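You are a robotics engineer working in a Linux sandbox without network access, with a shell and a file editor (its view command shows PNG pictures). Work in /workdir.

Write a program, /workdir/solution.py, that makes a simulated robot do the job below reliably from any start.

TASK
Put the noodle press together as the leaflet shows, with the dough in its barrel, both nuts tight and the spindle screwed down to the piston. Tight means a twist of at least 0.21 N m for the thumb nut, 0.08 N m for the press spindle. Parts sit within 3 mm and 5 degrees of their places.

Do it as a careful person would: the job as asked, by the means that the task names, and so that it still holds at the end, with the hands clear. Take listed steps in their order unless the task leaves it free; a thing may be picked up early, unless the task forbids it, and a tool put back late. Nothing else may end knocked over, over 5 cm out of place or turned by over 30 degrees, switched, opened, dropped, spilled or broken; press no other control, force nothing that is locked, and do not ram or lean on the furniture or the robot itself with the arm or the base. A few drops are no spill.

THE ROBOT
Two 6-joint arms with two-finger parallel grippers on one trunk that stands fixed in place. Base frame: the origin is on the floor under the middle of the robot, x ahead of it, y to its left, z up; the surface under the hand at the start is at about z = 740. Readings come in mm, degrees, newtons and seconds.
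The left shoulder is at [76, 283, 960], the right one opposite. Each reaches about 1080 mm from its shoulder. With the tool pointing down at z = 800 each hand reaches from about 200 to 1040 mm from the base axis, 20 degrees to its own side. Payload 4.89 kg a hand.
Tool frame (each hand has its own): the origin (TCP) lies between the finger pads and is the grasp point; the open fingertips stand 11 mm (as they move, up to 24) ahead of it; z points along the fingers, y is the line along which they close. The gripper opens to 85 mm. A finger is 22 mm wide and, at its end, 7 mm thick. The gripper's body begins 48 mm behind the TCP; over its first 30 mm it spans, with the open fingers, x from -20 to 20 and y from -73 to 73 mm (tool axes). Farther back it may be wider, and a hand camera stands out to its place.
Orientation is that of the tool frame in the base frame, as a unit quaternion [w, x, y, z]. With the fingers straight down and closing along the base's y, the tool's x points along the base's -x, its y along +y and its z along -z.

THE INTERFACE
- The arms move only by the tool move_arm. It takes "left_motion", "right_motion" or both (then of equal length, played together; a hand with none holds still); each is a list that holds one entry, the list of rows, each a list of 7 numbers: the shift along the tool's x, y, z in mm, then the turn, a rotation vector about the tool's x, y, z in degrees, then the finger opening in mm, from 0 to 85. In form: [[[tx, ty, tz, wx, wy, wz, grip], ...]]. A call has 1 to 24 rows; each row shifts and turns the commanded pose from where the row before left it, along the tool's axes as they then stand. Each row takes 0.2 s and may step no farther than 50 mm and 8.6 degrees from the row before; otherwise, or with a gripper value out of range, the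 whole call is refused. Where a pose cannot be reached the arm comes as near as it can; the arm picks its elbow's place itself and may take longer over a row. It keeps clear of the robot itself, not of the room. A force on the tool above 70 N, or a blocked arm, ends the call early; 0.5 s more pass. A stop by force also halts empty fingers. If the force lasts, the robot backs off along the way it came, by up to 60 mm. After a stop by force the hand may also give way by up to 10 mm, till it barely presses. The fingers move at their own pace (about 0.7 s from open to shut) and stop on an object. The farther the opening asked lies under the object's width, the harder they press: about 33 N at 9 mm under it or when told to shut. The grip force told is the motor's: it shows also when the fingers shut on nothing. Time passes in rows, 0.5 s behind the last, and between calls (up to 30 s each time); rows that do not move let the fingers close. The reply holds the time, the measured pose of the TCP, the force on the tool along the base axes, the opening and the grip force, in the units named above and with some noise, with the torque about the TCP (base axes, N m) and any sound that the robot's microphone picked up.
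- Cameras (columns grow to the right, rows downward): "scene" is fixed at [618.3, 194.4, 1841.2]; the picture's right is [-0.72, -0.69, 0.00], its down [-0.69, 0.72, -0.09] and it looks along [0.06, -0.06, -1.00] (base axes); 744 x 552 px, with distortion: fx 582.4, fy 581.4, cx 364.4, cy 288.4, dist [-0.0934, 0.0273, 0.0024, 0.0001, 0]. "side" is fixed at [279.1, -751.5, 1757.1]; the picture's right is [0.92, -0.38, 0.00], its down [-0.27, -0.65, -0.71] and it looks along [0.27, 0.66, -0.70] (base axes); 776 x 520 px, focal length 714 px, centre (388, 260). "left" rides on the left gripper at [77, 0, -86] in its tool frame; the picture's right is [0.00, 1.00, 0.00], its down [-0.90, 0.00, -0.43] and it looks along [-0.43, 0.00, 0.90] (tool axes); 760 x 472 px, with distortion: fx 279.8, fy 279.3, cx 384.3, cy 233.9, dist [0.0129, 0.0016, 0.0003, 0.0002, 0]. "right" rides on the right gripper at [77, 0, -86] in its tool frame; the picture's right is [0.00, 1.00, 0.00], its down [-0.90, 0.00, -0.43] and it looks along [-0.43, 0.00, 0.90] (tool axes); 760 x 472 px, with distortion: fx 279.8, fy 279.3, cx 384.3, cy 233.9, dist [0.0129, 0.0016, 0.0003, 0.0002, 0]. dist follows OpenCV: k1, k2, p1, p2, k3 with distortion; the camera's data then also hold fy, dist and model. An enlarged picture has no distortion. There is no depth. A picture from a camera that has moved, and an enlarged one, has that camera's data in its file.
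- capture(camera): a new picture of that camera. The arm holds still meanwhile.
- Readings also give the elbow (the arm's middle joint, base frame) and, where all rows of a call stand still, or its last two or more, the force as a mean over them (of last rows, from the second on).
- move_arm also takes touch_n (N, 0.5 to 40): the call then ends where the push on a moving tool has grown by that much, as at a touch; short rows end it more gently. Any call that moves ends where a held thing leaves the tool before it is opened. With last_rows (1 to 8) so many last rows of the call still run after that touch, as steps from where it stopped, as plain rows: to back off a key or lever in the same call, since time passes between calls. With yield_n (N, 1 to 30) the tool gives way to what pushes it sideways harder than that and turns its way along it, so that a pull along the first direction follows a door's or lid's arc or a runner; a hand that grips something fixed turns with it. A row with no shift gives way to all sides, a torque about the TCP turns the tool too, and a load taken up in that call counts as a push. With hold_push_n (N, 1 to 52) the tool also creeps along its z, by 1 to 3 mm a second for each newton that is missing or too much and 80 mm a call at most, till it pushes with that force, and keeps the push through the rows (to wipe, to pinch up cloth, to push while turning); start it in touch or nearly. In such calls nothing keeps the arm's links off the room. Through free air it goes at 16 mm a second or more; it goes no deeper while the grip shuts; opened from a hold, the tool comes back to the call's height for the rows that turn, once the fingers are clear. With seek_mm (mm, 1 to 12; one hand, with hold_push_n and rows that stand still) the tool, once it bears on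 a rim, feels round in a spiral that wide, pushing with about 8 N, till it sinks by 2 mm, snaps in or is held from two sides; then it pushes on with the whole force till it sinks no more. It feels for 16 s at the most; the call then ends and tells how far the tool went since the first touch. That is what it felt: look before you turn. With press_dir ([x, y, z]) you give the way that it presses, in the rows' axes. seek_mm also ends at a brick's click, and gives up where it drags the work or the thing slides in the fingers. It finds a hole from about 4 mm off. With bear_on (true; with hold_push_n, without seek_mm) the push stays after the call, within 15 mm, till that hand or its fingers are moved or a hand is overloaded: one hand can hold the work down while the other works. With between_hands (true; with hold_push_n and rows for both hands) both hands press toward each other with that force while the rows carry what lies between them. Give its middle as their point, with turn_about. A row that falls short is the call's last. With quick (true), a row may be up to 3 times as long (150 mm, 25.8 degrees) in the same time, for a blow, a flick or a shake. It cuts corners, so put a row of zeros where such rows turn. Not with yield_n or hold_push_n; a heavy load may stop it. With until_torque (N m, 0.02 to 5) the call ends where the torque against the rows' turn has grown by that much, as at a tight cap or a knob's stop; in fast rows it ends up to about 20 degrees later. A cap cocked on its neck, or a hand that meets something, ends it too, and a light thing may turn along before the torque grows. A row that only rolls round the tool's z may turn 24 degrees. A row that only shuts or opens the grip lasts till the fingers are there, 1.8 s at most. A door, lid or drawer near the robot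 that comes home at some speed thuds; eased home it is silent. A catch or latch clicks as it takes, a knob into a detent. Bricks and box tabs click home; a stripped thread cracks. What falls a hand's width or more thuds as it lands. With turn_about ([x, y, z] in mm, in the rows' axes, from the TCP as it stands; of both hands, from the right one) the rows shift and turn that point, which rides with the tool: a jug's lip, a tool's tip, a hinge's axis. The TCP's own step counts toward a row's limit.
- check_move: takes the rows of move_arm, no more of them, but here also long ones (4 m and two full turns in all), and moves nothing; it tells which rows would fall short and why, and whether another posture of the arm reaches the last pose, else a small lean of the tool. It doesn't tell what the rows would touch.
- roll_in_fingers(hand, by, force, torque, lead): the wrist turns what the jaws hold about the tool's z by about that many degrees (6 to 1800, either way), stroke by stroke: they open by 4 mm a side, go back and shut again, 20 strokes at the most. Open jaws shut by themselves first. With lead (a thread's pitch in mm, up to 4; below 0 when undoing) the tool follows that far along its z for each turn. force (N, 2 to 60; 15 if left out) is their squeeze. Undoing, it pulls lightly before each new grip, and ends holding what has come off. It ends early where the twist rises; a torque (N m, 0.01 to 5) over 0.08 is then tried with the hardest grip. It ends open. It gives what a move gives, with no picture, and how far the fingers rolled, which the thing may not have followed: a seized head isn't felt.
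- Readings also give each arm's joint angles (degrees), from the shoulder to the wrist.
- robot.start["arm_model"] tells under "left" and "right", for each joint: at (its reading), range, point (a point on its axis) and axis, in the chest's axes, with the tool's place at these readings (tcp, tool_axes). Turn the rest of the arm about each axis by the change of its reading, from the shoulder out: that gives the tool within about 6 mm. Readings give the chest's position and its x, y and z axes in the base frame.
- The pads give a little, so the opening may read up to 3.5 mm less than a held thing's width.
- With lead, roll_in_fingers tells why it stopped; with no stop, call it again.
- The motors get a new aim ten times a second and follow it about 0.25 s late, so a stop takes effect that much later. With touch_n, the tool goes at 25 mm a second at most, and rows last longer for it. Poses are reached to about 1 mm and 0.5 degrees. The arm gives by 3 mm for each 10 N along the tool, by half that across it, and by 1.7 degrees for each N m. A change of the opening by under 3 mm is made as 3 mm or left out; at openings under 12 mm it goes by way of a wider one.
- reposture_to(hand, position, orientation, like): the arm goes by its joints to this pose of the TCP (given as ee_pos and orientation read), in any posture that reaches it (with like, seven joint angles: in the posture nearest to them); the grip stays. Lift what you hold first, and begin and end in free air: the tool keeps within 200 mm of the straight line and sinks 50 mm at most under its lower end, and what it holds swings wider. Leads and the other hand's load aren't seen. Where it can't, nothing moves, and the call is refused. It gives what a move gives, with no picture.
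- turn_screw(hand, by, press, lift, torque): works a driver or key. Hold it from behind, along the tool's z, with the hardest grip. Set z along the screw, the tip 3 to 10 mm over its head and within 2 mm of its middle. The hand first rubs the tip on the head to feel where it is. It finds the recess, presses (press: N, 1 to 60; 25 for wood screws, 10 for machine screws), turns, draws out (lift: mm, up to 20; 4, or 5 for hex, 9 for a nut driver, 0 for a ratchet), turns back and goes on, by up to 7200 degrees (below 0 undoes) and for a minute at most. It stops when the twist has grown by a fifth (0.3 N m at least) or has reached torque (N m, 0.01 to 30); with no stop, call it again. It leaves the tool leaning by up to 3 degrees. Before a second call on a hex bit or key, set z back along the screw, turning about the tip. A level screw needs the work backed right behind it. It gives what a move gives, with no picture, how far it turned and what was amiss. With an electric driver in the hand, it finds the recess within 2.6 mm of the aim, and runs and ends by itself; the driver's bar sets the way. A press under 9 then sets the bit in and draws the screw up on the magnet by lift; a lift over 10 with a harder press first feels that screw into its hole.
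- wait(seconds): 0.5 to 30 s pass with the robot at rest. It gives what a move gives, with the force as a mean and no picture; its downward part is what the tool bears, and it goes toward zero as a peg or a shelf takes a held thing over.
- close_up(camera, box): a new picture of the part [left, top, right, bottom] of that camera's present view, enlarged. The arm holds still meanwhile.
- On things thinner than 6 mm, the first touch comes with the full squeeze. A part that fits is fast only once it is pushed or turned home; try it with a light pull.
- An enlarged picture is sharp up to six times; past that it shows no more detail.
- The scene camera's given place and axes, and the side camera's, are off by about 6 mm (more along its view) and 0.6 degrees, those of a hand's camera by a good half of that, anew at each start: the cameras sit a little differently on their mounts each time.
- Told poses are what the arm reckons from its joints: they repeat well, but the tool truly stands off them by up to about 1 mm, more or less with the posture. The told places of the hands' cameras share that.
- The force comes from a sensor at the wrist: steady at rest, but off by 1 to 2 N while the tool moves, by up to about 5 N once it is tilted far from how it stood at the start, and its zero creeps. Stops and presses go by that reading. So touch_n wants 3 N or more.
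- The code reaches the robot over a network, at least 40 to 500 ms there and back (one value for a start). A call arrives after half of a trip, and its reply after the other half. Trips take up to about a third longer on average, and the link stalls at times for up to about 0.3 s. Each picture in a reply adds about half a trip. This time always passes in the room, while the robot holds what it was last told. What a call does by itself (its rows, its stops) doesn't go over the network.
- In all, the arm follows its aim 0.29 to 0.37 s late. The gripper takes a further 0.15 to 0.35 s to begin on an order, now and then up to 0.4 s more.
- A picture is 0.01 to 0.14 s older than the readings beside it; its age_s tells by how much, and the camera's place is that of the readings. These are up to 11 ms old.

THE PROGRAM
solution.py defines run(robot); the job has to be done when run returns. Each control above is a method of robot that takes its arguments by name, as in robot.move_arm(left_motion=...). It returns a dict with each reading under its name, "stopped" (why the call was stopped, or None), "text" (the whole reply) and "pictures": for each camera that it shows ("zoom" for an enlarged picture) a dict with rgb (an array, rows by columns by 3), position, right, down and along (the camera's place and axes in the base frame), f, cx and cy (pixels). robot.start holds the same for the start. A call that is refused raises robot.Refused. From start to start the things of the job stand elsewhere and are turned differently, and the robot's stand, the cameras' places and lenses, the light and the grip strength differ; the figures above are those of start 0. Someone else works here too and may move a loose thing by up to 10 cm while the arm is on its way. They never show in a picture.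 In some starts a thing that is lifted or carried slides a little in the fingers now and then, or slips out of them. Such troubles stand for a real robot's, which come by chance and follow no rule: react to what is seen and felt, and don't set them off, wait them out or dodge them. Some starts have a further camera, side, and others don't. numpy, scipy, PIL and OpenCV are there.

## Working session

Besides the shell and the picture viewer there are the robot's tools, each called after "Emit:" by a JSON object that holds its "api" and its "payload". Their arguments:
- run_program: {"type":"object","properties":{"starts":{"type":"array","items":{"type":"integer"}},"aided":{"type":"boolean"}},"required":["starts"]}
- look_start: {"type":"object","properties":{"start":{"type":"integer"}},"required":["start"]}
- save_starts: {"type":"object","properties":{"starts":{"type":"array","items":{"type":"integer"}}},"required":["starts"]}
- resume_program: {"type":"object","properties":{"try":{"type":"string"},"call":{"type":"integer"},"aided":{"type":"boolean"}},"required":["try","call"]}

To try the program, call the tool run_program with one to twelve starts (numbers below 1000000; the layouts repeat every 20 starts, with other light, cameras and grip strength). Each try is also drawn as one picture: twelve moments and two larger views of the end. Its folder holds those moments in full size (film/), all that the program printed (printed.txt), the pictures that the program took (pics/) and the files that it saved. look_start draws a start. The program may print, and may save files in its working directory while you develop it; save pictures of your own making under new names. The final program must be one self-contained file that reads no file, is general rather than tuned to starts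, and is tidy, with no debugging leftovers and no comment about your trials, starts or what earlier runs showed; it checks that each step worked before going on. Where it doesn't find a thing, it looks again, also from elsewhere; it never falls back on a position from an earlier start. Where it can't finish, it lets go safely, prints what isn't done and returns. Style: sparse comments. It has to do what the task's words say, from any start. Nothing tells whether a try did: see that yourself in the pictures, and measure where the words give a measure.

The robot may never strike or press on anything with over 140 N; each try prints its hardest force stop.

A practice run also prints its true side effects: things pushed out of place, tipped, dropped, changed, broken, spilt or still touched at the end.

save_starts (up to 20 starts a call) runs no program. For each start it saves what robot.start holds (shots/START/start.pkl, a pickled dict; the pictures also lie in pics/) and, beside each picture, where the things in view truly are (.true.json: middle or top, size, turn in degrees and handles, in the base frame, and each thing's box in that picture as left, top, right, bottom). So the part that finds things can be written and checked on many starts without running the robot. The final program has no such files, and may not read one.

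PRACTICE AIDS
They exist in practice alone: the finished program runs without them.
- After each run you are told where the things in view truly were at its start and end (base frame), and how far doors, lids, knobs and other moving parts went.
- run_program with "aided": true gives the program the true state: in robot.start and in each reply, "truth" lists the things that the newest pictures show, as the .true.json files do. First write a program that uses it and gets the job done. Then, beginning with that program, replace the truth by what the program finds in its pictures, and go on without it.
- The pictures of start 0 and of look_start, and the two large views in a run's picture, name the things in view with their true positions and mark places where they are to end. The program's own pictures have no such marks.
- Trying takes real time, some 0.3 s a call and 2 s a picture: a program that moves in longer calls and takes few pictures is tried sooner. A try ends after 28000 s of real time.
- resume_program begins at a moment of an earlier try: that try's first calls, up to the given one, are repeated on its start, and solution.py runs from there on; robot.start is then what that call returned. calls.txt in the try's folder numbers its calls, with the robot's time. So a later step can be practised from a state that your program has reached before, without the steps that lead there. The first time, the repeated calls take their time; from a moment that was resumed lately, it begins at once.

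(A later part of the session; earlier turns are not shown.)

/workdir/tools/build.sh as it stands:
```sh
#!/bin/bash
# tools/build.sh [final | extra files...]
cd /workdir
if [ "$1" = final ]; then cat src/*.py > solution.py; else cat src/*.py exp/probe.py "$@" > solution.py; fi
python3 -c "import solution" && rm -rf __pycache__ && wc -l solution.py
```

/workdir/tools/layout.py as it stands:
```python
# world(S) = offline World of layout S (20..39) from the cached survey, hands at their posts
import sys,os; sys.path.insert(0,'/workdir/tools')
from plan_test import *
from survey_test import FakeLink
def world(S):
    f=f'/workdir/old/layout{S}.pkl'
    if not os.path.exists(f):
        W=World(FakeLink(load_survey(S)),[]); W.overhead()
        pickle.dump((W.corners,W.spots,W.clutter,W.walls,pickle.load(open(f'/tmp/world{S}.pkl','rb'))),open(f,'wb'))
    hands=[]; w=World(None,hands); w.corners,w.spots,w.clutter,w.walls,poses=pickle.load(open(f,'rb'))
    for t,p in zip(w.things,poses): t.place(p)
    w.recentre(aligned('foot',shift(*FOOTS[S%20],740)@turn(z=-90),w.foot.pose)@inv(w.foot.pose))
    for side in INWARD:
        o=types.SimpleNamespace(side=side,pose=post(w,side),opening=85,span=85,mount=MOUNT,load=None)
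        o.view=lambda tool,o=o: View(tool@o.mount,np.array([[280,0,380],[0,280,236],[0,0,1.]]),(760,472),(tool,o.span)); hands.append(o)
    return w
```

```bash
cd /workdir && cat src/50_hand.py src/60_world.py
```

```text
# ---------------------------------------------------------------- driving the robot

class Setback(Exception):
    """Something did not go as planned; the job looks again and goes on from what it finds."""


class Link:
    """The robot with its latest readings."""

    def __init__(self, robot):
        self.robot, self.readings = robot, {}
        self.call("wait", seconds=0.5)

    def call(self, control, **arguments):
        try:
            reply = getattr(self.robot, control)(**arguments)
        except self.robot.Refused as refusal:
            raise Setback(f"{control} was refused: {refusal}") from refusal
        self.readings.update(reply)
        return reply

    def close_up(self, camera, size, low, high):
        extent = np.minimum(np.max((high - low) / size) * size, size - 1)
        low = np.clip((low + high - extent) / 2, 0, size - extent)
        return developed(self.call("close_up", camera=camera, box=[int(v) for v in (*low, *(low + extent))]))


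MOUNT = shift(77, 0, -86) @ turn(y=-25.5) @ turn(z=90)
Load = namedtuple("Load", "thing grip width")


class Hand:
    def __init__(self, link, side):
        self.link, self.side, self.load, self.mount, self.bias = link, side, None, MOUNT, np.zeros(3)
        self.opening = min(round(self.width), 85)
        self.wide = developed(link.call("capture", camera=side))
        self.offsets = [(self.wide.pose @ inv(MOUNT))[:3, 3] - self.reading("ee_pos")]
        self.table_tones = [commonest(self.wide.tones[::8, ::8].reshape(-1, 3))]

    def reading(self, name):
        return np.array(self.link.readings[f"{self.side}_{name}"], float)

    @property
    def pose(self):
        T = shift(*self.reading("ee_pos") + np.mean(self.offsets, axis=0) + self.bias)
        T[:3, :3] = Rotation.from_quat(np.roll(self.reading("orientation"), -1)).as_matrix()
        return T

    @property
    def width(self):
        return float(self.reading("grip_width"))

    @property
    def table_tone(self):
        usual, latest = np.median(self.table_tones, axis=0), self.table_tones[-1]
        return usual if len(self.table_tones) > 3 and norm((latest - usual)[:2]) > 0.05 else latest

    @property
    def span(self):
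        return self.load.width if self.load else self.opening

    def squeeze(self):
        return np.mean([self.link.call("wait", seconds=0.5)[f"{self.side}_gripper_force"] for _ in range(4)])

    def holds(self):
        """Whether the load is still between the fingers. Dough is held too lightly to be felt, so it is looked at."""
        if self.load.thing.kind == "dough":
            ghost = Thing("dough", self.pose @ inv(self.load.grip))
            return fit([ghost], [self.snap()], [3, 1, 4, 1, 6, 1], axes=self.pose, finest=0.6).score > DOUBTFUL
        return self.reading("gripper_force") > 8 and max(self.load.width - 7, 1.5) < self.width < self.load.width + 7

    def check_load(self):
        if self.load and not self.holds():
            self.load.thing.lose()
            self.load = None
            raise Setback("it slipped out of the fingers")

    def run(self, steps, **guards):
        """Plays steps of the tool and tells whether they were cut short."""
        rows = [[*map(float, step), float(self.opening)][:7] for step in steps]
        return any(self.link.call("move_arm", **{f"{self.side}_motion": [rows[k:k + 24]]}, **guards)["stopped"]
                   for k in range(0, len(rows), 24))

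    def follow(self, poses, **guards):
        moves = [inv(a) @ b for a, b in zip([self.pose, *poses], poses)]
        stopped = self.run([[*T[:3, 3], *rotvec(T)] for T in moves], **guards)
        if stopped and "left the tool" in self.link.readings["stopped"] and self.load and self.holds():
            reached = np.argmin([norm((pose - self.pose) * [60, 60, 60, 1]) for pose in poses])
            return self.follow(poses[reached + 1:], **guards)
        return stopped

    def line(self, goal, step=25.0, **guards):
        start = self.pose
        count = int(max(norm(goal[:3, 3] - start[:3, 3]) / step, norm(rotvec(inv(start) @ goal)) / 4)) + 1
        return self.follow([between(start, goal, (k + 1) / count) for k in range(count)], **guards)

    def aim(self, goal, point):
        """Brings a point that rides with the tool to where it is when the tool is at the goal."""
        if norm((goal - self.pose)[:3, 3]) > 3 or norm(rotvec(inv(goal) @ self.pose)[:2]) > 0.7:
            self.line(goal, 15.0)
        for _ in range(3):
            miss = apply(goal, point) - apply(self.pose, point)
            if norm(miss * [1, 1, 0.6]) > 0.7:
                self.line(shift(*miss) @ self.pose)

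    def roll(self, angle, pace=24.0, pitch=0.0, **guards):
        count = int(abs(angle) / pace) + 1
        return self.run([np.array([0, 0, pitch / 360, 0, 0, 1]) * angle / count] * count, **guards)

    def feel(self, goal, force):
        return self.line(goal, 5.0 + norm(goal[:3, 3] - self.pose[:3, 3]) // 110 * 5, touch_n=force)

    def grip(self, opening):
        self.opening = opening
        self.run([np.zeros(6)])

    def clasp(self, width):
        """Closes on something soft no farther than it takes to feel it."""
        for less in (2, 3, 4):
            self.grip(width + 7)
            self.grip(width - less)
            if self.squeeze() > 0.6:
                return

    def twist(self):
        self.run([np.zeros(6)] * 3)
        return self.reading("moment")[2]

    def view(self, tool):
        return View(tool @ self.mount, self.wide.lens, self.wide.size, (tool, self.span))

    def snap(self, points=None, margin=0.0):
        """A picture from the hand's camera: the whole view, or a close-up of some points."""
        if points is None:
            picture = developed(self.link.call("capture", camera=self.side))
        else:
            view = self.view(self.pose)
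            uv, margin = view.project(points), margin * view.scale(points.mean(0))
            margin = np.maximum(margin, (view.size / 6 - np.ptp(uv, axis=0)) / 2)
            picture = self.link.close_up(self.side, view.size, uv.min(0) - margin, uv.max(0) + margin)
        tool = picture.pose @ inv(MOUNT)
        self.offsets.append(tool[:3, 3] - self.reading("ee_pos"))
        tool = shift(*self.bias) @ tool
        picture.pose, picture.gripper = tool @ self.mount, (tool, round(self.width))
        picture.table_tone = self.table_tone
        return picture


# ---------------------------------------------------------------- what is where

CERTAIN, PLAIN, CONVINCING, DOUBTFUL = 0.8, 0.5, 0.42, 0.28
GRID = 4.0
SEARCH_ORDER = ["foot", "holder", "rest", "saucer", "plate", "bar", "dish", "die", "dough", "column", "spindle",
                "tube", "barrel", "piston", "nut"]


def disc(diameter):
    return cv2.getStructuringElement(cv2.MORPH_ELLIPSE, [int(diameter / GRID) | 1] * 2)


def warped(picture, view):
    H = view.lens @ (inv(view.pose) @ picture.pose)[:3, :3] @ np.linalg.inv(picture.lens)
    image = cv2.warpPerspective(cv2.cvtColor(picture.rgb, cv2.COLOR_RGB2RGBA), H, view.size)
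    return image[..., :3].copy(), image[..., 3] == 255


def plan_view(eye, corners, scale):
    """A camera at the eye that looks straight down and just takes in the corners."""
    low, high = corners.min(0) - [30, 30, 0], corners.max(0)
    f = scale * (eye[2] - low[2])
    lens = np.array([[f, 0, scale * (high[1] - eye[1])], [0, f, scale * (high[0] - eye[0])], [0, 0, 1]])
    return View(at(DOWN @ turn(z=-90), eye), lens, (scale * (high - low)[1::-1]).astype(int))


def largest(mask):
    return max(cv2.findContours(mask, cv2.RETR_EXTERNAL, cv2.CHAIN_APPROX_NONE)[0], key=cv2.contourArea)


def leaflet(cells, eye):
    """Points on the leaflet that hides these cells of the table; it leans back from its near edge."""
    edge = cells[np.unique(cells[:, 1], return_index=True)[1]]
    normal = apply(turn(z=-heading([1, siegelslopes(edge[:, 0], edge[:, 1])[0]])) @ turn(y=-56), UP)
    return eye + (cells - eye) * (np.median((edge - eye) @ normal) + 10) / ((cells - eye) @ normal)[:, None]


class World:
    def __init__(self, link, hands):
        self.link, self.hands, self.height, self.scene_error = link, hands, 740.0, np.eye(4)
        kinds = [step.kind for step in STEPS] + ["foot", "holder", "rest", "saucer"]
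        self.things = [Thing(kind) for kind in sorted(kinds, key=SEARCH_ORDER.index)]
        self.foot, self.holder = self.things[:2]
        self.corners, self.spots, self.clutter, self.walls = None, None, np.empty((0, 3)), []

    def standing(self, *skipped):
        return [thing for thing in self.things if thing.pose is not None and thing not in skipped]

    def press(self):
        return [self.foot] + [thing for thing in self.things if thing.step]

    def mounted(self, step):
        return next((thing for thing in self.things if thing.step == step), None)

    def partner(self, hand):
        return self.hands[hand is self.hands[0]]

    def goal(self, step):
        return self.foot.pose @ shift(step.along, 0, step.height)

    def perches(self, thing):
        """The spots on the table and on the level faces of the other things."""
        skins = [moved(other.pose, other.shape.skin) for other in self.standing(thing)]
        return np.vstack([self.spots] + [skin[skin[:, 5] > 0.95, :3].round() for skin in skins])

    def inset(self, point):
        return cv2.pointPolygonTest(np.float32(self.corners[:, :2]), point[:2], True)

    def free_spots(self, thing):
        """A few roomy spots on the table within easy reach, the best first."""
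        spots = self.spots[::11]
        cloud = np.vstack([other.points[::15] for other in self.standing(thing)] + [self.clutter[::5]])
        rim = [self.inset(spot) for spot in spots]
        room = np.minimum(cKDTree(cloud[:, :2]).query(spots[:, :2])[0], rim) - thing.shape.radius
        merit = room.clip(max=70) - 0.12 * norm(spots[:, :2] - [560, 0], axis=1) - 1000 * (room < 10)
        for _ in range(3):
            yield spots[merit.argmax()]
            merit[norm(spots - spots[merit.argmax()], axis=1) < 120] -= 100

    def overhead(self):
        """A sharp picture of the whole table, pieced together from close-ups of the scene camera."""
        wide = developed(self.link.call("capture", camera="scene"))
        grid = np.dstack([*np.mgrid[200:1400:GRID, -900:900:GRID], np.full((300, 450), self.height)])
        wide.table_tone = commonest(sample(wide.tones, wide.project(grid[75:160, 150:320])).reshape(-1, 3))
        if self.corners is None:
            bare = cv2.morphologyEx(np.uint8(sample(wide.layer("table"), wide.project(grid)) > 0.5),
                                    cv2.MORPH_OPEN, disc(30))
            self.corners = grid[0, 0] + lifted(cv2.boxPoints(cv2.minAreaRect(largest(bare)))[:, ::-1] * GRID, 0)
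        corners = apply(inv(self.scene_error), self.corners)
        view = plan_view(wide.pose[:3, 3], corners, 1.3)
        rough = warped(wide, view)[0]
        rgb = rough.copy()
        uv = wide.project(corners).clip(0, wide.size)
        cuts = np.linspace(uv.min(0), uv.max(0), 4)
        for i, j in itertools.product(range(3), repeat=2):
            low, high = cuts[[i, j], [0, 1]], cuts[[i + 1, j + 1], [0, 1]]
            tile, inside = warped(self.link.close_up("scene", wide.size, low - 5, high + 5), view)
            if inside.any():
                gain = np.median((rough[inside][::40] + 1.0) / (tile[inside][::40] + 1.0))
                rgb[inside] = (tile[inside] * gain.clip(0.5, 2)).clip(0, 255)
        picture = Picture(rgb, self.scene_error @ view.pose, view.lens)
        picture.table_tone = commonest(picture.tones[::8, ::8].reshape(-1, 3))
        self.map_room(picture, grid)
        return picture

    def map_room(self, picture, grid):
        """Finds the free part of the table, the bulky things on it and the walls beyond its far and left edges."""
        table, uv = np.zeros(grid.shape[:2], np.uint8), picture.project(grid)
        cv2.fillPoly(table, [np.int32((self.corners - grid[0, 0])[:, 1::-1] / GRID)], 1)
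        covered = np.uint8(sample(picture.layer("table", 2), uv) < 0.4)
        bulky = cv2.morphologyEx(covered, cv2.MORPH_OPEN, disc(160))
        self.spots = grid[cv2.erode(np.uint8(table > cv2.erode(bulky, disc(60))), disc(24)) > 0]
        for _ in range(8):
            bulky = cv2.dilate(bulky, None) & cv2.morphologyEx(covered, cv2.MORPH_OPEN, np.ones((17, 17)))
        bulky &= cv2.erode(table, disc(60))
        pale = cv2.morphologyEx(bulky & (sample(picture.layer("light", 2), uv) > 0.5), cv2.MORPH_CLOSE, None)
        sheet = cv2.fillConvexPoly(0 * pale, cv2.convexHull(largest(pale)), 1) if pale.any() else pale
        cells = grid[::2, ::2]
        self.clutter = cells[(bulky > cv2.dilate(sheet, disc(40)))[::2, ::2]] + 70 * UP
        if sheet.sum() > 1500:
            self.clutter = np.vstack([self.clutter, leaflet(cells[sheet[::2, ::2] > 0], picture.pose[:3, 3])])
        picture.backdrop = grid[bulky > 0]
        self.recentre(np.eye(4))

    def recentre(self, error):
        """Corrects all that the scene camera has told."""
        self.scene_error = error @ self.scene_error
        self.corners, self.spots, self.clutter = (apply(error, X) for X in (self.corners, self.spots, self.clutter))
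        for thing in self.standing():
            thing.place(error @ thing.pose)
        normals = unit(self.corners - np.roll(self.corners, 1, axis=0))
        self.walls = [(n, (self.corners @ n).max() + 5) for n in normals[normals[:, :2].argmax(0)]]

    def follow_press(self, picture):
        """Finds the foot with all that it bears, and tells whether it has stayed in its place."""
        press, before = self.press(), self.foot.pose
        if before is not None:
            found = fit(press, [picture], [8, 8, 0, 0, 0, 2], finest=0.6)
            if found.score > CONVINCING and apart(found.pose, before) < 4:
                return True
        fits = sightings("foot", [UPRIGHT], picture, self.spots, [])
        if not fits or fits[0].score < DOUBTFUL:
            raise Setback("the foot of the press is not in sight")
        self.foot.place(fits[0].pose if before is None else aligned("foot", fits[0].pose, before))
        for part in press[1:]:
            part.place(self.foot.pose @ inv(before) @ part.pose)
        return False

    def find(self, thing, picture):
        """Looks for a thing all over a picture. One that has strayed may lie any way up, and on top of others."""
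        kind, others, attitudes, fits = thing.kind, self.standing(thing), ATTITUDES[thing.kind], []
        spots = self.perches(thing) if thing.strayed else self.spots
        spots = spots[picture.shows(spots)]
        if picture.gripper:
            spots = spots[norm(spots - picture.pose[:3, 3], axis=1) < 480]
            picture.backdrop = np.vstack(np.linspace(self.clutter, lifted(self.clutter[:, :2], self.height), 6))
        if kind == "column" and self.holder.pose is not None:
            ghosts = [Thing(kind, self.holder.pose @ shift(x, 0, 8)) for x in HOLDER_SOCKETS]
            fits = [fit([ghost], [picture], [1, 1, 0, 0.5, 0.5, 1], others, finest=0.6) for ghost in ghosts
                    if all(norm(ghost.middle - other.middle) > 20 for other in others)]
        for group in ([[attitude] for attitude in attitudes] if thing.strayed else [attitudes[:1], attitudes[1:]]):
            if thing.strayed or not any(found.score > (CONVINCING if kind == "column" else 0.66) for found in fits):
                fits += sightings(kind, group, picture, spots, others)

        def merit(found):
            middle = apply(found.pose, thing.shape.middle)
            return found.score - 0.15 * sum(norm(middle - decoy) < 25 for decoy in thing.decoys)

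        best = max(fits, key=merit, default=None)
        least = 0.22 if kind == "rest" else CONVINCING
        thing.place(best.pose if best and merit(best) > least else None)
        thing.strayed |= thing.pose is None

    def refresh(self, picture, things):
        """Follows the things that are in sight, and looks about for those that are not where they were."""
        for thing in things:
            others = self.standing(thing)
            if thing.pose is not None and visibility(picture, thing, others) > 0.4:
                found = fit([thing], [picture], [8, 8, 0, 0, 0, 2], others, finest=0.6)
                thing.place(found.pose if found.score > CONVINCING else None)
                thing.strayed |= thing.pose is None
        for thing in things:
            if thing.pose is None:
                self.find(thing, picture)

    def measure(self, thing, pictures):
        """Finds just how a thing lies. It counts as level unless a slant fits clearly better."""
        kind, others = thing.kind, self.standing(thing)

        def judged(found, doubt):
            ghost = Thing(kind, found.pose)
            hover = min(ghost.points[:, 2].min() - self.height, separation(ghost, others))
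            return found._replace(score=found.score - doubt - 0.015 * np.clip(abs(hover) - 2.5, 0, 10))

        def settled(pose, slant):
            level = refit(Thing(kind, pose), pictures, [5, 5, 2, 0, 0, 3], others)
            slanted = refit(Thing(kind, level.pose), pictures, [4, 4, 5, slant, slant, slant / 2], others)
            return [judged(level, 0), judged(slanted, 0.03)]

        fits = settled(thing.pose, 7)
        if fittest(fits).score < CERTAIN:
            spots = self.perches(thing)
            spots = spots[norm(spots[:, :2] - thing.middle[:2], axis=1) < 25 + thing.shape.radius / 2]
            for picture in pictures:
                for found in sightings(kind, ATTITUDES[kind], picture, spots, others, count=5)[:3]:
                    fits += settled(found.pose, 12)
            for _ in range(2):
                fits += settled(fittest(fits).pose, 12)[1:]
        found = fittest(fits)
        if found.score < PLAIN or found.worst < DOUBTFUL:
            thing.decoys.append(thing.middle)
            thing.lose()
            raise Setback("it is not where it seemed to be")
        thing.place(found.pose)

    def loose(self):
        return [thing for thing in self.things[1:] if not thing.step
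                and not any(hand.load and hand.load.thing is thing for hand in self.hands)]

    def snap(self, hand, points=None, margin=0.0):
        picture = hand.snap(points, margin)
        spots = self.spots[::7][picture.shows(self.spots[::7])]
        spots = spots[::len(spots) // 300 + 1]
        spots = spots[picture.shows(spots, self.standing())]
        if len(spots) > 40:
            hand.table_tones.append(commonest(sample(picture.tones, picture.project(spots)[None])[0]))
            picture.table_tone = hand.table_tone
        return picture

    def watch(self, hand, thing):
        """Pictures of a thing at the press from both hands, each set right by how the press appears in it."""
        press = [part for part in self.press() if part is not thing]
        points = np.vstack([part.points for part in (thing, *press)])
        pictures = [self.snap(camera, points, 8) for camera in (hand, self.partner(hand))]
        for picture, leeway in zip(pictures, (1, 2)):
            picture.gripper = pictures[0].gripper
            found = fit(press, [picture], [leeway, leeway, leeway / 2, 0, 0, 0], [thing])
            if found.score < DOUBTFUL:
                raise Setback("the press is not where it was")
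            picture.pose = self.foot.pose @ inv(found.pose) @ picture.pose
        return pictures

    def gaps(self, hand, tool, opening, skipped=None):
        """How far the gripper and the arm are from each obstacle, in mm."""
        centres, radii = link_balls(hand.side, posture(hand.side, tool))
        other = self.partner(hand)
        planes = [(-UP, -self.height), *self.walls]
        gaps = [limit - gripper_reach(tool, opening, n) for n, limit in planes]
        arm = [limit - (centres @ n + radii)[LINK_BALLS[:, 4] > 0].max() for n, limit in planes]
        ours, theirs = bulk(hand.side, tool), bulk(other.side, other.pose)
        arm.append((cdist(ours[:, :3], theirs[:, :3]) - ours[:, 3:] - theirs[:, 3]).min())
        arm.append(gripper_gap(tool, opening, centres[LINK_BALLS[:, 4] < 2], 60))
        arm.append(box_gap(*BODY, ours[12:, :3], ours[12:, 3]))
        middle = apply(tool, [0, 0, -60])
        clouds = [thing.points for thing in self.standing(skipped)
                  if norm(thing.middle - middle) < thing.shape.radius + 400]
        for cloud in clouds + [self.clutter[norm(self.clutter - middle, axis=1) < 400]]:
            if len(cloud):
                if norm(cloud[::5] - middle, axis=1).min() < 160:
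                    gaps.append(gripper_gap(tool, opening, cloud))
                low = centres[:, 2] - radii < cloud[:, 2].max() + FAR
                arm.append((cdist(centres[low], cloud[::3]) - radii[low, None]).min(initial=FAR))
        return np.array(gaps + [2 * min(arm) - 15])

    def load_gap(self, shape, pose):
        clouds = [thing.points for thing in self.standing()] + [self.clutter]
        return min(apply(pose, shape.points)[:, 2].min() - self.height,
                   box_gap(shape.low[None], shape.high[None], apply(inv(pose), np.vstack(clouds)[::2])))


def bulk(side, tool):
    """Balls round a whole arm and its gripper."""
    return np.vstack([np.column_stack(link_balls(side, posture(side, tool))),
                      [*apply(tool, [15, 0, -65]), 105]])


def visibility(view, thing, others):
    face = apply(thing.pose, thing.shape.face(apply(inv(thing.pose), view.pose[:3, 3]), 60)[:, :3])
    return view.shows(face, others).sum() / max(len(face), 1)
```

```bash
cd /workdir
cp -r src old/src_ctx5; tools/build.sh; cat exp/probe.py; cat tools/sum.py; (OMP_NUM_THREADS=1 nohup python3 tools/fuzz.py plain 0 20 > /tmp/fuzz_plain.txt 2>&1 &)
```

```text
1879 solution.py


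# ---- development probe (not part of the final program)
import pickle as _pk, time as _tm, os as _os, sys as _sys, traceback as _tb
np.set_printoptions(precision=1, suppress=True, linewidth=200)
_S = {"t": 0, "n": 0, "pic": 0, "fit": 0, "truth": {}, "job": None}
def _log(*a):
    with open("log.txt", "a") as f: print(f"[{_S['n']} t{_S['t']:.0f}]", *a, file=f)
def _dump(name, o):
    with open(name, "ab") as f: _pk.dump(o, f)
_call = Link.call
def _c(self, control, **k):
    _S["n"] += 1
    r = _call(self, control, **k)
    _S["t"] = r.get("t", _S["t"])
    if r.get("truth"):
        _S["truth"] = r["truth"]
    if control == "move_arm":
        a = "left" if "left_motion" in k else "right"
        g = {x: v for x, v in k.items() if "motion" not in x}
        fr = [f.name for f in _tb.extract_stack()[:-1] if f.name not in ("<genexpr>", "run", "follow", "g")][-3:]
        _log("   mv", a[0], ">".join(fr), len(k[a + "_motion"][0]), g or "", r[a + "_ee_pos"], "F", r[a + "_wrist_force"], "Mz", r[a + "_moment"][2], "w", r[a + "_grip_width"], r[a + "_gripper_force"], ("STOP " + r["stopped"][:110]) if r["stopped"] else "")
        odd = [l for l in r["text"].split("\n") if not l.startswith(("left_", "right_", "chest", "t:", "stopped in", "left joints allow", "right joints allow")) and l.strip()]
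        if odd: _log("   txt", " | ".join(odd)[:300])
    return r
Link.call = _c
def _pid(p):
    if not hasattr(p, "id"):
        p.id = _S["pic"] = _S["pic"] + 1
        _dump("pictures.pkl", (p.id, cv2.imencode(".jpg", p.rgb[..., ::-1], [cv2.IMWRITE_JPEG_QUALITY, 97, cv2.IMWRITE_JPEG_SAMPLING_FACTOR, cv2.IMWRITE_JPEG_SAMPLING_FACTOR_444])[1], _S["truth"]))
    return dict(id=p.id, pose=p.pose, lens=p.lens, gripper=p.gripper, tone=p.table_tone)
_NAMES = {"bar": "bridge bar", "plate": "cradle plate", "column": "column", "foot": "press foot", "dough": "dough roll"}
def _err(kind, pose):
    m = apply(pose, SHAPES[kind].middle)
    e = [m - t["centre"] for t in _S["truth"] if "centre" in t and (t["name"] == _NAMES[kind] if kind in _NAMES else kind in t["name"])]
    return f"err {min(e, key=norm)}" if e else ""
_fit = fit
def fit(things, pictures, leeway, others=(), axes=np.eye(4), finest=0.25):
    t0 = _tm.process_time()
    r = _fit(things, pictures, leeway, others, axes, finest)
    names = [f.name for f in _tb.extract_stack()[:-1] if f.name not in ("g", "<listcomp>", "<genexpr>")]
    if "sightings" in names and finest == 1.0: return r
    _S["fit"] += 1
    who = ">".join(names[-2:])
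    _dump("fits.pkl", dict(n=_S["fit"], who=who, things=[(t.kind, t.pose) for t in things], pictures=[_pid(p) for p in pictures], leeway=leeway, others=[(t.kind, t.pose) for t in others], axes=axes, finest=finest, result=tuple(r)))
    d = r.pose @ inv(things[0].pose)
    _log("  fit" if not (names[-1] == "refit" and finest > .5) and "sightings" not in names else "   rough", _S["fit"], who, things[0].kind, f"{r.score:.2f}/{r.worst:.2f}", "d", apply(d, things[0].middle) - things[0].middle, "at", r.pose[:3, 3], f"lean {lean(r.pose):.1f}", _err(things[0].kind, r.pose), f"{_tm.process_time() - t0:.1f}s")
    return r
def _wrap(cls, name, before=None, after=None):
    f = getattr(cls, name)
    def g(*a, **k):
        if before: before(*a, **k)
        r = f(*a, **k)
        if after: after(r, *a, **k)
        return r
    setattr(cls, name, g)
def _state(j, tag):
    w = j.world
    _dump("states.pkl", dict(tag=tag, n=_S["n"], things=[(t.kind, t.pose, t.step and tuple(t.step)) for t in w.things], corners=w.corners, spots=None if w.spots is None else w.spots.astype(np.float16), clutter=w.clutter.astype(np.float16), walls=w.walls,
          hands=[dict(side=h.side, pose=h.pose, opening=h.opening, mount=h.mount, load=h.load and (w.things.index(h.load.thing), h.load.grip, h.load.width)) for h in j.hands]))
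_wrap(Job, "__init__", after=lambda r, j, robot: _S.update(job=j))
_wrap(Job, "advance", lambda j, step, whim: _log("STEP", step.kind, step.along, "try", whim))
_wrap(Job, "pick", lambda j, p, t, rise: _log(" PICK", t.kind, p.hand.side, f"cost {p.cost:.1f} tilt {180 - lean(p.tool):.0f}/{180 - lean(p.goal @ p.grip):.0f} width {p.width} open {p.opening}/{p.release} final {p.final}"))
_wrap(Job, "calibrate", after=lambda r, j: _log(" CAL", j.world.foot.pose[:3, 3], heading(j.world.foot.pose[:, 0]).round(2), [((inv(MOUNT) @ h.mount)[:3, 3], rotvec(inv(MOUNT) @ h.mount) * 10, h.bias) for h in j.hands]))
_wrap(World, "overhead", after=lambda r, w: _log(" OVERHEAD", _pid(r)["id"]))
def _sb(self, *a):
    Exception.__init__(self, *a); _log("SETBACK", *a)
    if _S["job"]: _state(_S["job"], a[0])
Setback.__init__ = _sb
def _guard(name):
    f = getattr(Job, name)
    def g(*a, **k):
        try: return f(*a, **k)
        except Setback: raise
        except Exception:
            _log("SETBACK ERROR", _tb.format_exc()[-900:]); raise
    setattr(Job, name, g)
_guard("advance"); _guard("survey")
_wrap(Hand, "squeeze", after=lambda r, h: _log("NOTE squeeze", round(r, 2), "ask", h.opening, "w", h.width))
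"""sum.py RUNDIR.. : one line per step with scores; setbacks, sounds, stops"""
import sys,re,glob
for a in sys.argv[1:]:
    d=sorted(glob.glob(f'/workdir/runs/*_start{a}'))[-1] if a.isdigit() else a
    print('==',d.split('/')[-1]); cur=None; out=[]
    def flush():
        if cur: print(cur['h'], ' '.join(f"{k}{max(v):.2f}" if k!='w' else f"w{min(v):.2f}" for k,v in cur['s'].items()), cur['p'], *cur['x'])
    for l in open(d+'/log.txt'):
        m=re.match(r'\[(\d+) t(\d+)\] +(.*)',l)
        if not m: continue
        n,t,b=m.groups()
        if b.startswith('STEP'):
            flush(); cur=dict(h=f"[{n}] {b.split()[1]}",s={},p='',x=[])
        if cur is None: cur=dict(h='start',s={},p='',x=[])
        if b.startswith('fit'):
            w=b.split(); who=w[2]; sc=float(w[4].split('/')[0])
            k={'settled>refit':'m','advance>pick':'p','line_up>refit':'l','confirm>refit':'c'}.get(who,'w' if 'watch' in who else None)
            if k: cur['s'].setdefault(k,[]).append(sc)
        elif b.startswith('PICK'):
            w=b.split(); cur['p']+=f"<{w[2][0]} c{w[4]} t{w[6]} w{w[8]}{'' if w[-1]=='True' else ' RELAY'}>"
        elif b.startswith('SETBACK'): cur['x'].append(f"\n    !![{n}] "+b[8:])
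        elif b.startswith('NOTE'): cur['x'].append(f"\n    [{n}] "+b[5:150])
        elif b.startswith('txt'): cur['x'].append(f"\n    txt[{n}] "+b[4:130])
    flush()
```

Emit:
{"api": "run_program", "payload": {"starts": [50,53,40,41], "aided": true}}

```text
start 50: the program ran to its end; ended at 1347 s after 652 calls; force stops 0; side effects: none; picture: runs/022_start50/film.png
truly, at the start (base frame, mm): steel dish middle [610.0, -376.0, 755.0], turned -111.0 degrees; column middle [830.0, 386.0, 847.0], turned -91.0 degrees; spacer tube middle [803.0, -252.0, 787.0], turned -72.0 degrees; column middle [830.0, 331.0, 847.0], turned -91.0 degrees; spacer tube middle [855.0, -316.0, 787.0], turned -58.0 degrees; cradle plate middle [579.0, 238.0, 760.0], turned -116.0 degrees; bridge bar middle [704.0, 243.0, 765.0], turned 76.0 degrees; brass die middle [588.0, -193.0, 750.0], turned 80.0 degrees; barrel middle [807.0, -190.0, 771.0], turned -156.0 degrees; dough roll middle [737.0, -335.0, 769.0], turned -80.0 degrees; piston middle [610.0, -15.0, 758.0], turned 36.0 degrees; thumb nut middle [661.0, -104.0, 748.0], turned -168.0 degrees; thumb nut middle [868.0, -374.0, 748.0], turned -20.0 degrees; press spindle middle [890.0, 241.0, 754.0], turned 100.0 degrees; saucer middle [737.0, -335.0, 746.0], turned -80.0 degrees; plate rest middle [618.0, 219.0, 748.0], turned -116.0 degrees
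truly, at the end (base frame, mm): steel dish middle [760.0, 9.0, 769.0], turned -50.0 degrees; column middle [760.0, -56.0, 853.0], turned -91.0 degrees; spacer tube middle [759.0, -56.0, 875.0], turned -109.0 degrees; column middle [760.0, 76.0, 853.0], turned -92.0 degrees; spacer tube middle [760.0, 76.0, 875.0], turned -104.0 degrees; cradle plate middle [761.0, 10.0, 824.0], turned -90.0 degrees; bridge bar middle [760.0, 11.0, 933.0], turned 90.0 degrees; brass die middle [760.0, 10.0, 830.0], turned 123.0 degrees; barrel middle [760.0, 10.0, 863.0], turned -170.0 degrees; dough roll middle [761.0, 11.0, 857.0], turned -159.0 degrees; piston middle [760.0, 10.0, 900.0], turned 81.0 degrees; thumb nut middle [760.0, 76.0, 942.0], turned 107.0 degrees; thumb nut middle [760.0, -56.0, 942.0], turned -121.0 degrees; press spindle middle [760.0, 11.0, 964.0], turned 165.0 degrees
nut: the nut is not where it was
The noodle press is put together.

start 53: the program ran to its end; ended at 1215 s after 644 calls; force stops 0; side effects: none; picture: runs/022_start53/film.png
truly, at the start (base frame, mm): steel dish middle [407.0, -456.0, 755.0], turned -149.0 degrees; column middle [624.0, 386.0, 847.0], turned -90.0 degrees; spacer tube middle [565.0, -226.0, 787.0], turned -117.0 degrees; column middle [624.0, 331.0, 847.0], turned -90.0 degrees; spacer tube middle [766.0, -225.0, 787.0], turned -109.0 degrees; cradle plate middle [432.0, 282.0, 760.0], turned -61.0 degrees; bridge bar middle [446.0, 95.0, 751.0], turned -88.0 degrees; brass die middle [350.0, -13.0, 750.0], turned -144.0 degrees; barrel middle [606.0, -150.0, 771.0], turned -152.0 degrees; dough roll middle [561.0, -359.0, 769.0], turned -81.0 degrees; piston middle [510.0, -223.0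, 758.0], turned 115.0 degrees; thumb nut middle [430.0, -192.0, 748.0], turned -51.0 degrees; thumb nut middle [431.0, -320.0, 748.0], turned 123.0 degrees; press spindle middle [680.0, 390.0, 754.0], turned -106.0 degrees; leaflet middle [799.0, 23.0, 873.0], turned -86.0 degrees; press foot middle [560.0, 10.0, 759.0], turned -90.0 degrees
truly, at the end (base frame, mm): steel dish middle [560.0, 11.0, 769.0], turned -73.0 degrees; column middle [560.0, -56.0, 853.0], turned -92.0 degrees; spacer tube middle [559.0, -56.0, 875.0], turned -163.0 degrees; column middle [560.0, 76.0, 853.0], turned -92.0 degrees; spacer tube middle [561.0, 76.0, 875.0], turned -97.0 degrees; cradle plate middle [560.0, 10.0, 824.0], turned -90.0 degrees; bridge bar middle [560.0, 10.0, 933.0], turned -90.0 degrees; brass die middle [560.0, 11.0, 830.0], turned -101.0 degrees; barrel middle [560.0, 11.0, 863.0], turned -123.0 degrees; dough roll middle [561.0, 10.0, 857.0], turned -157.0 degrees; piston middle [560.0, 11.0, 900.0], turned 160.0 degrees; thumb nut middle [560.0, 76.0, 942.0], turned -150.0 degrees; thumb nut middle [560.0, -56.0, 942.0], turned 22.0 degrees; press spindle middle [560.0, 10.0, 964.0], turned 165.0 degrees; plate rest middle [470.0, 303.0, 748.0], turned -61.0 degrees
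die: it is not where it seemed to be
The noodle press is put together.

start 40: the program ran to its end; ended at 1255 s after 685 calls; force stops 0; side effects: none; picture: runs/022_start40/film.png
truly, at the start (base frame, mm): steel dish middle [797.0, 95.0, 755.0], turned 168.0 degrees; column middle [746.0, 456.0, 847.0], turned -100.0 degrees; spacer tube middle [848.0, -121.0, 787.0], turned -63.0 degrees; column middle [736.0, 401.0, 847.0], turned -100.0 degrees; spacer tube middle [632.0, -126.0, 787.0], turned -78.0 degrees; cradle plate middle [509.0, 416.0, 760.0], turned -119.0 degrees; bridge bar middle [683.0, 539.0, 751.0], turned 7.0 degrees; brass die middle [713.0, -89.0, 750.0], turned -158.0 degrees; barrel middle [488.0, -30.0, 771.0], turned 128.0 degrees; dough roll middle [655.0, -276.0, 769.0], turned -123.0 degrees; piston middle [794.0, -41.0, 758.0], turned 38.0 degrees; thumb nut middle [590.0, -69.0, 748.0], turned -113.0 degrees; thumb nut middle [485.0, -211.0, 748.0], turned 57.0 degrees; press spindle middle [813.0, 272.0, 754.0], turned -172.0 degrees; column holder middle [734.0, 387.0, 759.0], turned -100.0 degrees; plate rest middle [546.0, 395.0, 748.0], turned -119.0 degrees
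truly, at the end (base frame, mm): steel dish middle [659.0, 110.0, 769.0], turned -162.0 degrees; column middle [660.0, 44.0, 853.0], turned -92.0 degrees; spacer tube middle [660.0, 177.0, 875.0], turned -4.0 degrees; column middle [660.0, 176.0, 853.0], turned -92.0 degrees; spacer tube middle [660.0, 44.0, 875.0], turned -34.0 degrees; cradle plate middle [660.0, 111.0, 824.0], turned -90.0 degrees; bridge bar middle [660.0, 110.0, 933.0], turned 90.0 degrees; brass die middle [660.0, 111.0, 830.0], turned 159.0 degrees; barrel middle [660.0, 111.0, 863.0], turned 83.0 degrees; dough roll middle [660.0, 111.0, 857.0], turned -46.0 degrees; piston middle [659.0, 111.0, 900.0], turned -6.0 degrees; thumb nut middle [660.0, 176.0, 942.0], turned -80.0 degrees; thumb nut middle [660.0, 44.0, 942.0], turned -41.0 degrees; press spindle middle [660.0, 110.0, 964.0], turned 165.0 degrees
dish: it is not where it seemed to be
The noodle press is put together.

start 41: the program ran to its end; ended at 1156 s after 651 calls; force stops 0; side effects: none; picture: runs/022_start41/film.png
truly, at the start (base frame, mm): steel dish middle [517.0, 16.0, 755.0], turned -146.0 degrees; column middle [822.0, 494.0, 847.0], turned -91.0 degrees; spacer tube middle [812.0, -99.0, 787.0], turned -51.0 degrees; column middle [821.0, 439.0, 847.0], turned -91.0 degrees; spacer tube middle [856.0, -147.0, 787.0], turned -109.0 degrees; cradle plate middle [640.0, 462.0, 760.0], turned -93.0 degrees; bridge bar middle [453.0, 436.0, 751.0], turned -74.0 degrees; brass die middle [536.0, 184.0, 750.0], turned -140.0 degrees; barrel middle [718.0, -2.0, 771.0], turned -88.0 degrees; dough roll middle [631.0, -204.0, 769.0], turned -78.0 degrees; piston middle [631.0, -54.0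, 758.0], turned -70.0 degrees; thumb nut middle [501.0, -243.0, 748.0], turned -20.0 degrees; thumb nut middle [658.0, -325.0, 748.0], turned 149.0 degrees; press spindle middle [797.0, 185.0, 754.0], turned -85.0 degrees; saucer middle [631.0, -204.0, 746.0], turned -78.0 degrees; plate rest middle [683.0, 460.0, 748.0], turned -93.0 degrees
truly, at the end (base frame, mm): steel dish middle [660.0, 160.0, 769.0], turned -118.0 degrees; column middle [660.0, 94.0, 853.0], turned -92.0 degrees; spacer tube middle [660.0, 94.0, 875.0], turned -112.0 degrees; column middle [660.0, 226.0, 853.0], turned -92.0 degrees; spacer tube middle [660.0, 226.0, 875.0], turned -26.0 degrees; cradle plate middle [660.0, 161.0, 824.0], turned -90.0 degrees; bridge bar middle [660.0, 161.0, 933.0], turned -90.0 degrees; brass die middle [660.0, 161.0, 830.0], turned -106.0 degrees; barrel middle [660.0, 161.0, 863.0], turned -119.0 degrees; dough roll middle [659.0, 161.0, 857.0], turned -37.0 degrees; piston middle [660.0, 162.0, 900.0], turned -24.0 degrees; thumb nut middle [660.0, 226.0, 942.0], turned -131.0 degrees; thumb nut middle [660.0, 94.0, 942.0], turned -143.0 degrees; press spindle middle [660.0, 161.0, 964.0], turned -180.0 degrees
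nut: it is no longer where it was
The noodle press is put together.
```

```bash
cd /workdir; python3 tools/sum.py 50 53 | cut -c1-150; cat /tmp/fuzz_plain.txt | cut -c1-160 | tail -22
```

```text
== 022_start50
start  
[35] dish m0.92 p0.85 w0.73 l0.79 c0.84 <r c6.1 t22/22 w5>
[59] column m0.86 p0.84 w0.76 l0.69 c0.78 <l c4.5 t0/0 w10>
[84] column m0.86 p0.89 w0.75 l0.67 c0.74 <l c4.5 t0/0 w10>
[112] plate m0.90 p0.86 w0.73 l0.69 c0.81 <l c7.2 t0/0 w11>
[137] die m0.86 p0.92 w0.65 l0.79 c0.76 <r c5.9 t0/0 w54>
[164] barrel m0.93 p0.94 w0.66 l0.75 c0.82 <r c4.7 t0/0 w49>
[188] dough m0.92 p0.95 w0.66 l0.66 c0.79 <r c4.8 t0/0 w33> 
    [205] squeeze 2.05 ask 31 w 30.4
[222] piston m0.84 p0.88 w0.66 l0.69 c0.71 <r c4.4 t0/0 w18>
[246] tube m0.94 p0.94 w0.67 l0.81 c0.78 <r c5.5 t0/0 w22>
[272] tube m0.94 p0.95 w0.65 l0.57 c0.83 <r c6.2 t45/45 w22>
[296] bar m0.90 p0.87 w0.74 l0.76 c0.79 <l c5.9 t10/0 w32>
[322] nut m0.86 p0.88 w0.67 l0.80 c0.81 <r c7.2 t15/15 w30>
[421] nut   
    !![424] the nut is not where it was
[438] nut m0.88 p0.94 w0.68 l0.72 c0.80 <r c6.9 t0/0 w30>
[542] spindle m0.63 p0.67 w0.72 l0.66 c0.71 <l c14.8 t20/90 w14>
== 022_start53
start  
[35] dish m0.91 p0.87 w0.70 l0.79 c0.84 <r c5.2 t22/22 w5>
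[61] column m0.85 p0.89 w0.73 l0.77 c0.79 <l c3.4 t0/0 w10>
[88] column m0.83 p0.89 w0.74 l0.77 c0.76 <l c3.4 t0/0 w10>
[114] plate m0.89 p0.87 w0.70 l0.76 c0.81 <l c6.4 t0/0 w11>
[138] die m0.45  
    !![144] it is not where it seemed to be
[158] die m0.83 p0.89 w0.65 l0.76 c0.75 <r c5.4 t0/0 w54>
[183] barrel m0.90 p0.94 w0.67 l0.74 c0.78 <r c3.8 t0/0 w49>
[207] dough m0.92 p0.93 w0.67 l0.66 c0.76 <r c3.9 t0/0 w33> 
    [225] squeeze 1.12 ask 31 w 31.5
[242] piston m0.84 p0.87 w0.66 l0.73 c0.74 <r c3.5 t0/0 w18>
[267] tube m0.96 p0.95 w0.67 l0.72 c0.78 <r c4.3 t0/0 w22>
[293] tube m0.94 p0.92 w0.64 l0.71 c0.79 <r c6.3 t0/0 w22>
[317] bar m0.88 p0.87 w0.71 l0.75 c0.80 <l c5.4 t0/0 w32>
[341] nut m0.88 p0.91 w0.62 l0.77 c0.78 <r c4.5 t0/0 w30>
[447] nut m0.89 p0.92 w0.64 l0.67 c0.73 <r c4.2 t0/0 w30>
[537] spindle m0.59 p0.62 w0.68 l0.64 c0.73 <l c9.8 t0/90 w14>
Traceback (most recent call last):
  File "/workdir/tools/fuzz.py", line 93, in <module>
    for seed in range(int(sys.argv[2]),int(sys.argv[3])): trial(sys.argv[1],seed)
                                                          ~~~~~^^^^^^^^^^^^^^^^^^
  File "/workdir/tools/fuzz.py", line 67, in trial
    S=20+seed%20; rng=np.random.default_rng(seed); R=Mock(); j=Job(R); w=j.world; L=layout.world(S); out=[]; t0=time.time()
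                                                               ~~~^^^
  File "/workdir/src/80_job.py", line 11, in __init__
    self.hands = [Hand(link, side) for side in INWARD]
                  ~~~~^^^^^^^^^^^^
  File "/workdir/src/50_hand.py", line 40, in __init__
    self.table_tones = [commonest(self.wide.tones[::8, ::8].reshape(-1, 3))]
                                  ^^^^^^^^^^^^^^^
AttributeError: 'View' object has no attribute 'tones'
```

View /workdir/runs/022_start50/film.png

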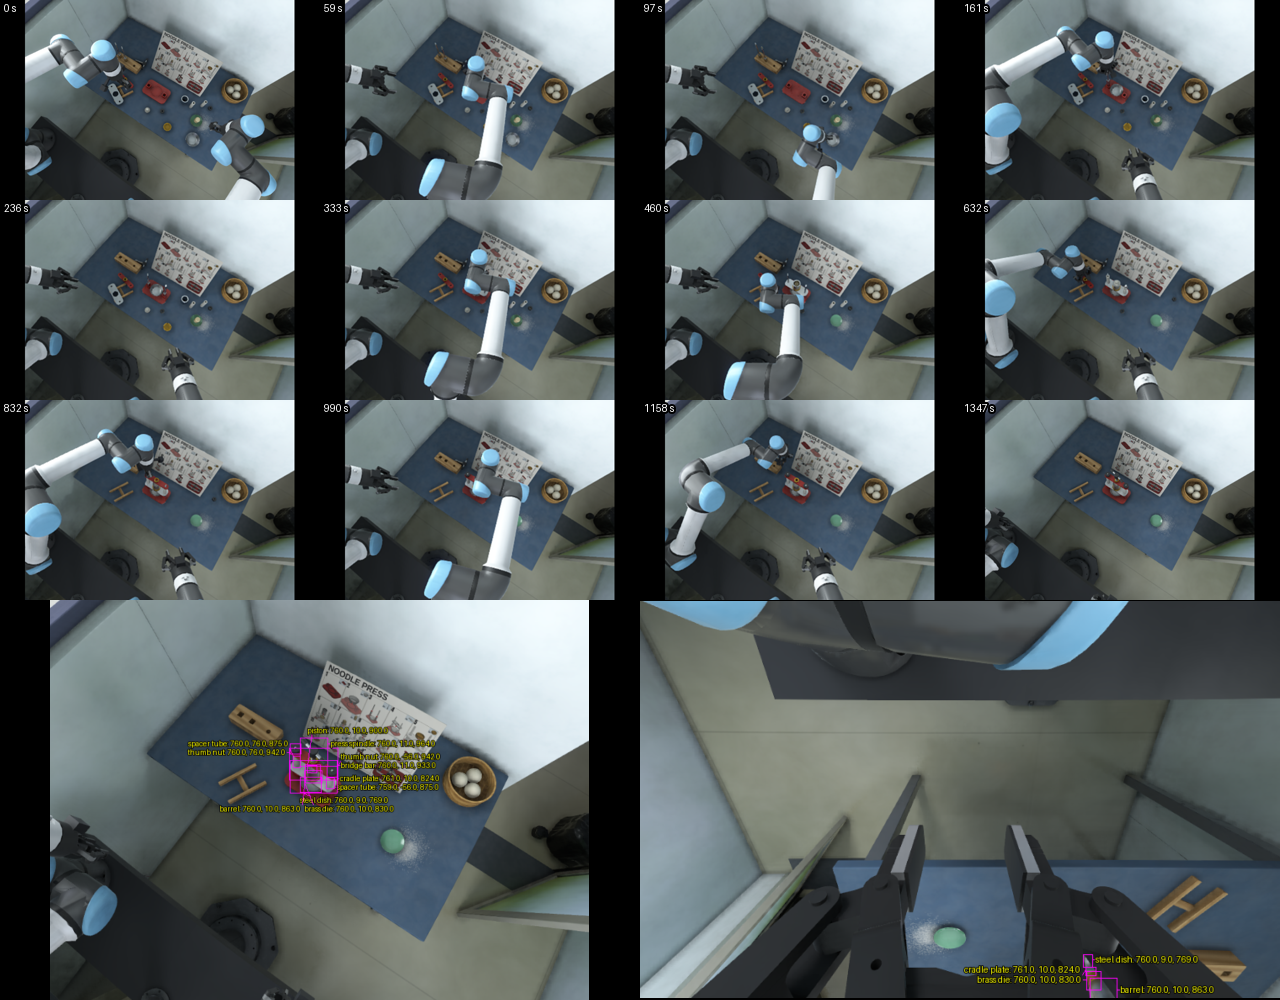

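```bash
cd /workdir && cat tools/fuzz.py | cut -c1-240; cat tools/refail.py | cut -c1-200
```

```text
# fuzz.py MODE SEED0 SEED1 : the real job on a kinematic robot with perfect sight. MODE plain | moved | dropped
import sys,time,os,io,contextlib,traceback; sys.path.insert(0,'/workdir/tools')
import dev,layout
from dev import *
class Refused(Exception): pass
class Mock:
    Refused=Refused; want=0; dragging=False
    def __init__(s): s.T={a:parking(a) for a in INWARD}; s.w=dict.fromkeys(INWARD,85); s.f=dict.fromkeys(INWARD,0); s.turned=0
    def rep(s,stopped=None):
        r={'stopped':stopped}
        for a in INWARD: r.update({a+'_ee_pos':s.T[a][:3,3].copy(),a+'_orientation':np.roll(Rotation.from_matrix(s.T[a][:3,:3]).as_quat(),1),a+'_grip_width':s.w[a],a+'_gripper_force':s.f[a],a+'_wrist_force':[0,0,0],a+'_moment':[0,0,.4*(s.f[
        return r
    def wait(s,seconds): return s.rep()
    def capture(s,camera):
        C=s.T[camera]@MOUNT; return {'pictures':{'a':dict(C=C)}}
    def move_arm(s,left_motion=None,right_motion=None,touch_n=None,until_torque=None,hold_push_n=None):
        a='left' if left_motion else 'right'; rows=(left_motion or right_motion)[0]; assert 1<=len(rows)<=24
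        for r in rows:
            assert norm(r[:3])<=50 and (norm(r[3:6])<=8.6 or (r[3]==r[4]==0 and abs(r[5])<=24)) and 0<=r[6]<=85,r
            s.T[a]=s.T[a]@shift(*r[:3])@turn(*r[3:6])
            if spare(a,s.T[a])<-8: out.append('REACH')
        s.w[a]=max(r[6],s.want); s.f[a]=30*(r[6]<s.want)
        if touch_n and r[6]==0 and s.dragging: return s.rep('touch')
        if until_torque:
            s.turned+=1
            if s.turned%2==0: return s.rep('torque')
        return s.rep()
dev.developed=lambda r: View(r['pictures']['a']['C'],np.array([[280,0,380],[0,280,236],[0,0,1.]]),(760,472))
dev.fit=lambda things,*a,**k: Fit(.9,things[0].pose,.9)
Hand.snap=lambda h,*a: h.view(h.pose)
World.snap=lambda w,h,*a: h.view(h.pose)
World.overhead=lambda w:None; World.follow_press=lambda w,p:True; World.refresh=lambda *a:None; Job.glance=lambda *a:None
def measure(w,t,ps):
    v=[visibility(p,t,w.standing(t)) for p in ps]
    if min(v)<.55: out.append(f'VIS{min(v):.1f}')
World.measure=measure
def wrapm(cls,name,before=None,after=None):
    f=getattr(cls,name)
    def g(*a,**k):
        if before: before(*a,**k)
        r=f(*a,**k)
        if after: after(*a,**k)
        return r
    setattr(cls,name,g)
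def onpick(j,p,t,rise):
    R.want=p.width; R.last=t; out.append(f"{p.hand.side[0]}{p.cost:.0f}t{180-lean(p.tool):.0f}/{180-lean(p.goal@p.grip):.0f}w{p.width}"+('' if p.final else f'>R{lean(p.goal):.0f}'))
def settle(j,*a):
    t=R.last; l=lean(t.pose); att=min(ATTITUDES[t.kind],key=lambda A:abs(lean(A)-{('die',75):0,('bar',50):0,('bar',128):90}.get((t.kind,round(l)),l)))
    t.place(resting(t.kind,turn(*unit(np.cross(t.pose[:3,2],UP))*(l-lean(att)))@t.pose,[*t.middle[:2],740]))
wrapm(Job,'pick',onpick); wrapm(Job,'put_down',after=settle); wrapm(Job,'tighten',lambda j,t:setattr(R,'want',HOLDS[t.kind][-1].width))
wrapm(Job,'drag',lambda *a:(setattr(R,'dragging',True),out.append(f'DRAG{len(out)}')),lambda *a:setattr(R,'dragging',False))
def disturb(w,t,mode,rng):
    tree=cKDTree(w.clutter[:,:2])
    for _ in range(300):
        a=rng.uniform(0,360)
        if mode=='moved':
            if t.kind in('column','dough','plate') or t.points[:,2].min()>742 or lean(t.pose)%90>3 and lean(t.pose)%90<87: return
            g=Thing(t.kind,shift(*apply(turn(z=a),[rng.uniform(40,100),0,0]))@t.pose)
        else:
            spot=t.middle+rng.uniform()*(w.foot.middle-t.middle)+rng.normal(0,70,3); A=ATTITUDES[t.kind]
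            A=A[0] if t.kind=='dish' else A[0] if t.kind=='spindle' else A[rng.integers(len(A))]
            g=Thing(t.kind,resting(t.kind,turn(z=a)@A,[*spot[:2],740]))
        if separation(g,w.standing(t))>(8 if mode=='moved' else 0) and tree.query(g.points[:,:2])[0].min()>10 and cv2.pointPolygonTest(np.float32(w.corners[:,:2]),g.middle[:2],True)>20:
            return t.place(g.pose)
def trial(mode,seed):
    global R,out
    S=20+seed%20; rng=np.random.default_rng(seed); R=Mock(); j=Job(R); w=j.world; L=layout.world(S); out=[]; t0=time.time()
    w.corners,w.spots,w.clutter,w.walls=L.corners,L.spots,L.clutter,L.walls
    for t,u in zip(w.things,L.things): t.place(u.pose)
    for t in w.things:
        if t.kind=='bar' and lean(t.pose)>120: t.place(resting('bar',turn(z=heading(t.pose[:,0])),[*t.middle[:2],756]))
    line=[]
    for step in STEPS:
        out=[]; t=j.choose(step); buf=io.StringIO()
        if mode!='plain': disturb(w,t,mode,rng)
        state=dict(S=S,poses=[u.pose for u in w.things],steps=[u.step and tuple(u.step) for u in w.things],k=w.things.index(t),step=tuple(step)); l=lean(t.pose); t1=time.time()
        with contextlib.redirect_stdout(buf):
            ok=False
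            for n in range(2):
                try:
                    if n or not j.calibrated: j.survey()
                    j.advance(step,whim=n); ok=True; break
                except Setback as e: print(e, traceback.extract_tb(e.__traceback__)[-3].name)
        if not ok or buf.getvalue() or len(out)>1:
            line.append(f"\n   {'ok' if ok else 'FAIL'} {STEPS.index(step)} {step.kind}({l:.0f}) {' '.join(dict.fromkeys(out))} {set(buf.getvalue().splitlines()) or ''} {time.time()-t1:.0f}s")
        if not ok:
            pickle.dump(state,open(f'/tmp/fail_{mode}_{seed}_{STEPS.index(step)}.pkl','wb'))
            for h in j.hands: h.load=None; R.T[h.side]=post(w,h.side)
            w.link.call('wait',seconds=1)
            if not w.mounted(step): t.step=step; t.place(w.goal(step))
    print(mode,seed,f'{time.time()-t0:.0f}s',*line,flush=True)
if __name__=='__main__':
    for seed in range(int(sys.argv[2]),int(sys.argv[3])): trial(sys.argv[1],seed)
import sys; sys.path.insert(0,'/workdir/tools')
from layout import *
def failed(f):
    d=pickle.load(open(f,'rb')); w=world(d['S'])
    for t,p,s in zip(w.things,d['poses'],d['steps']): t.place(p); t.step=s and Step(*s)
    return w,w.things[d['k']],Step(*d['step'])
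if __name__=='__main__':
    for f in sys.argv[1:]:
        w,t,s=failed(f); print(f[10:],t.kind,round(lean(t.pose)),chain(w,t,s),flush=True)
```

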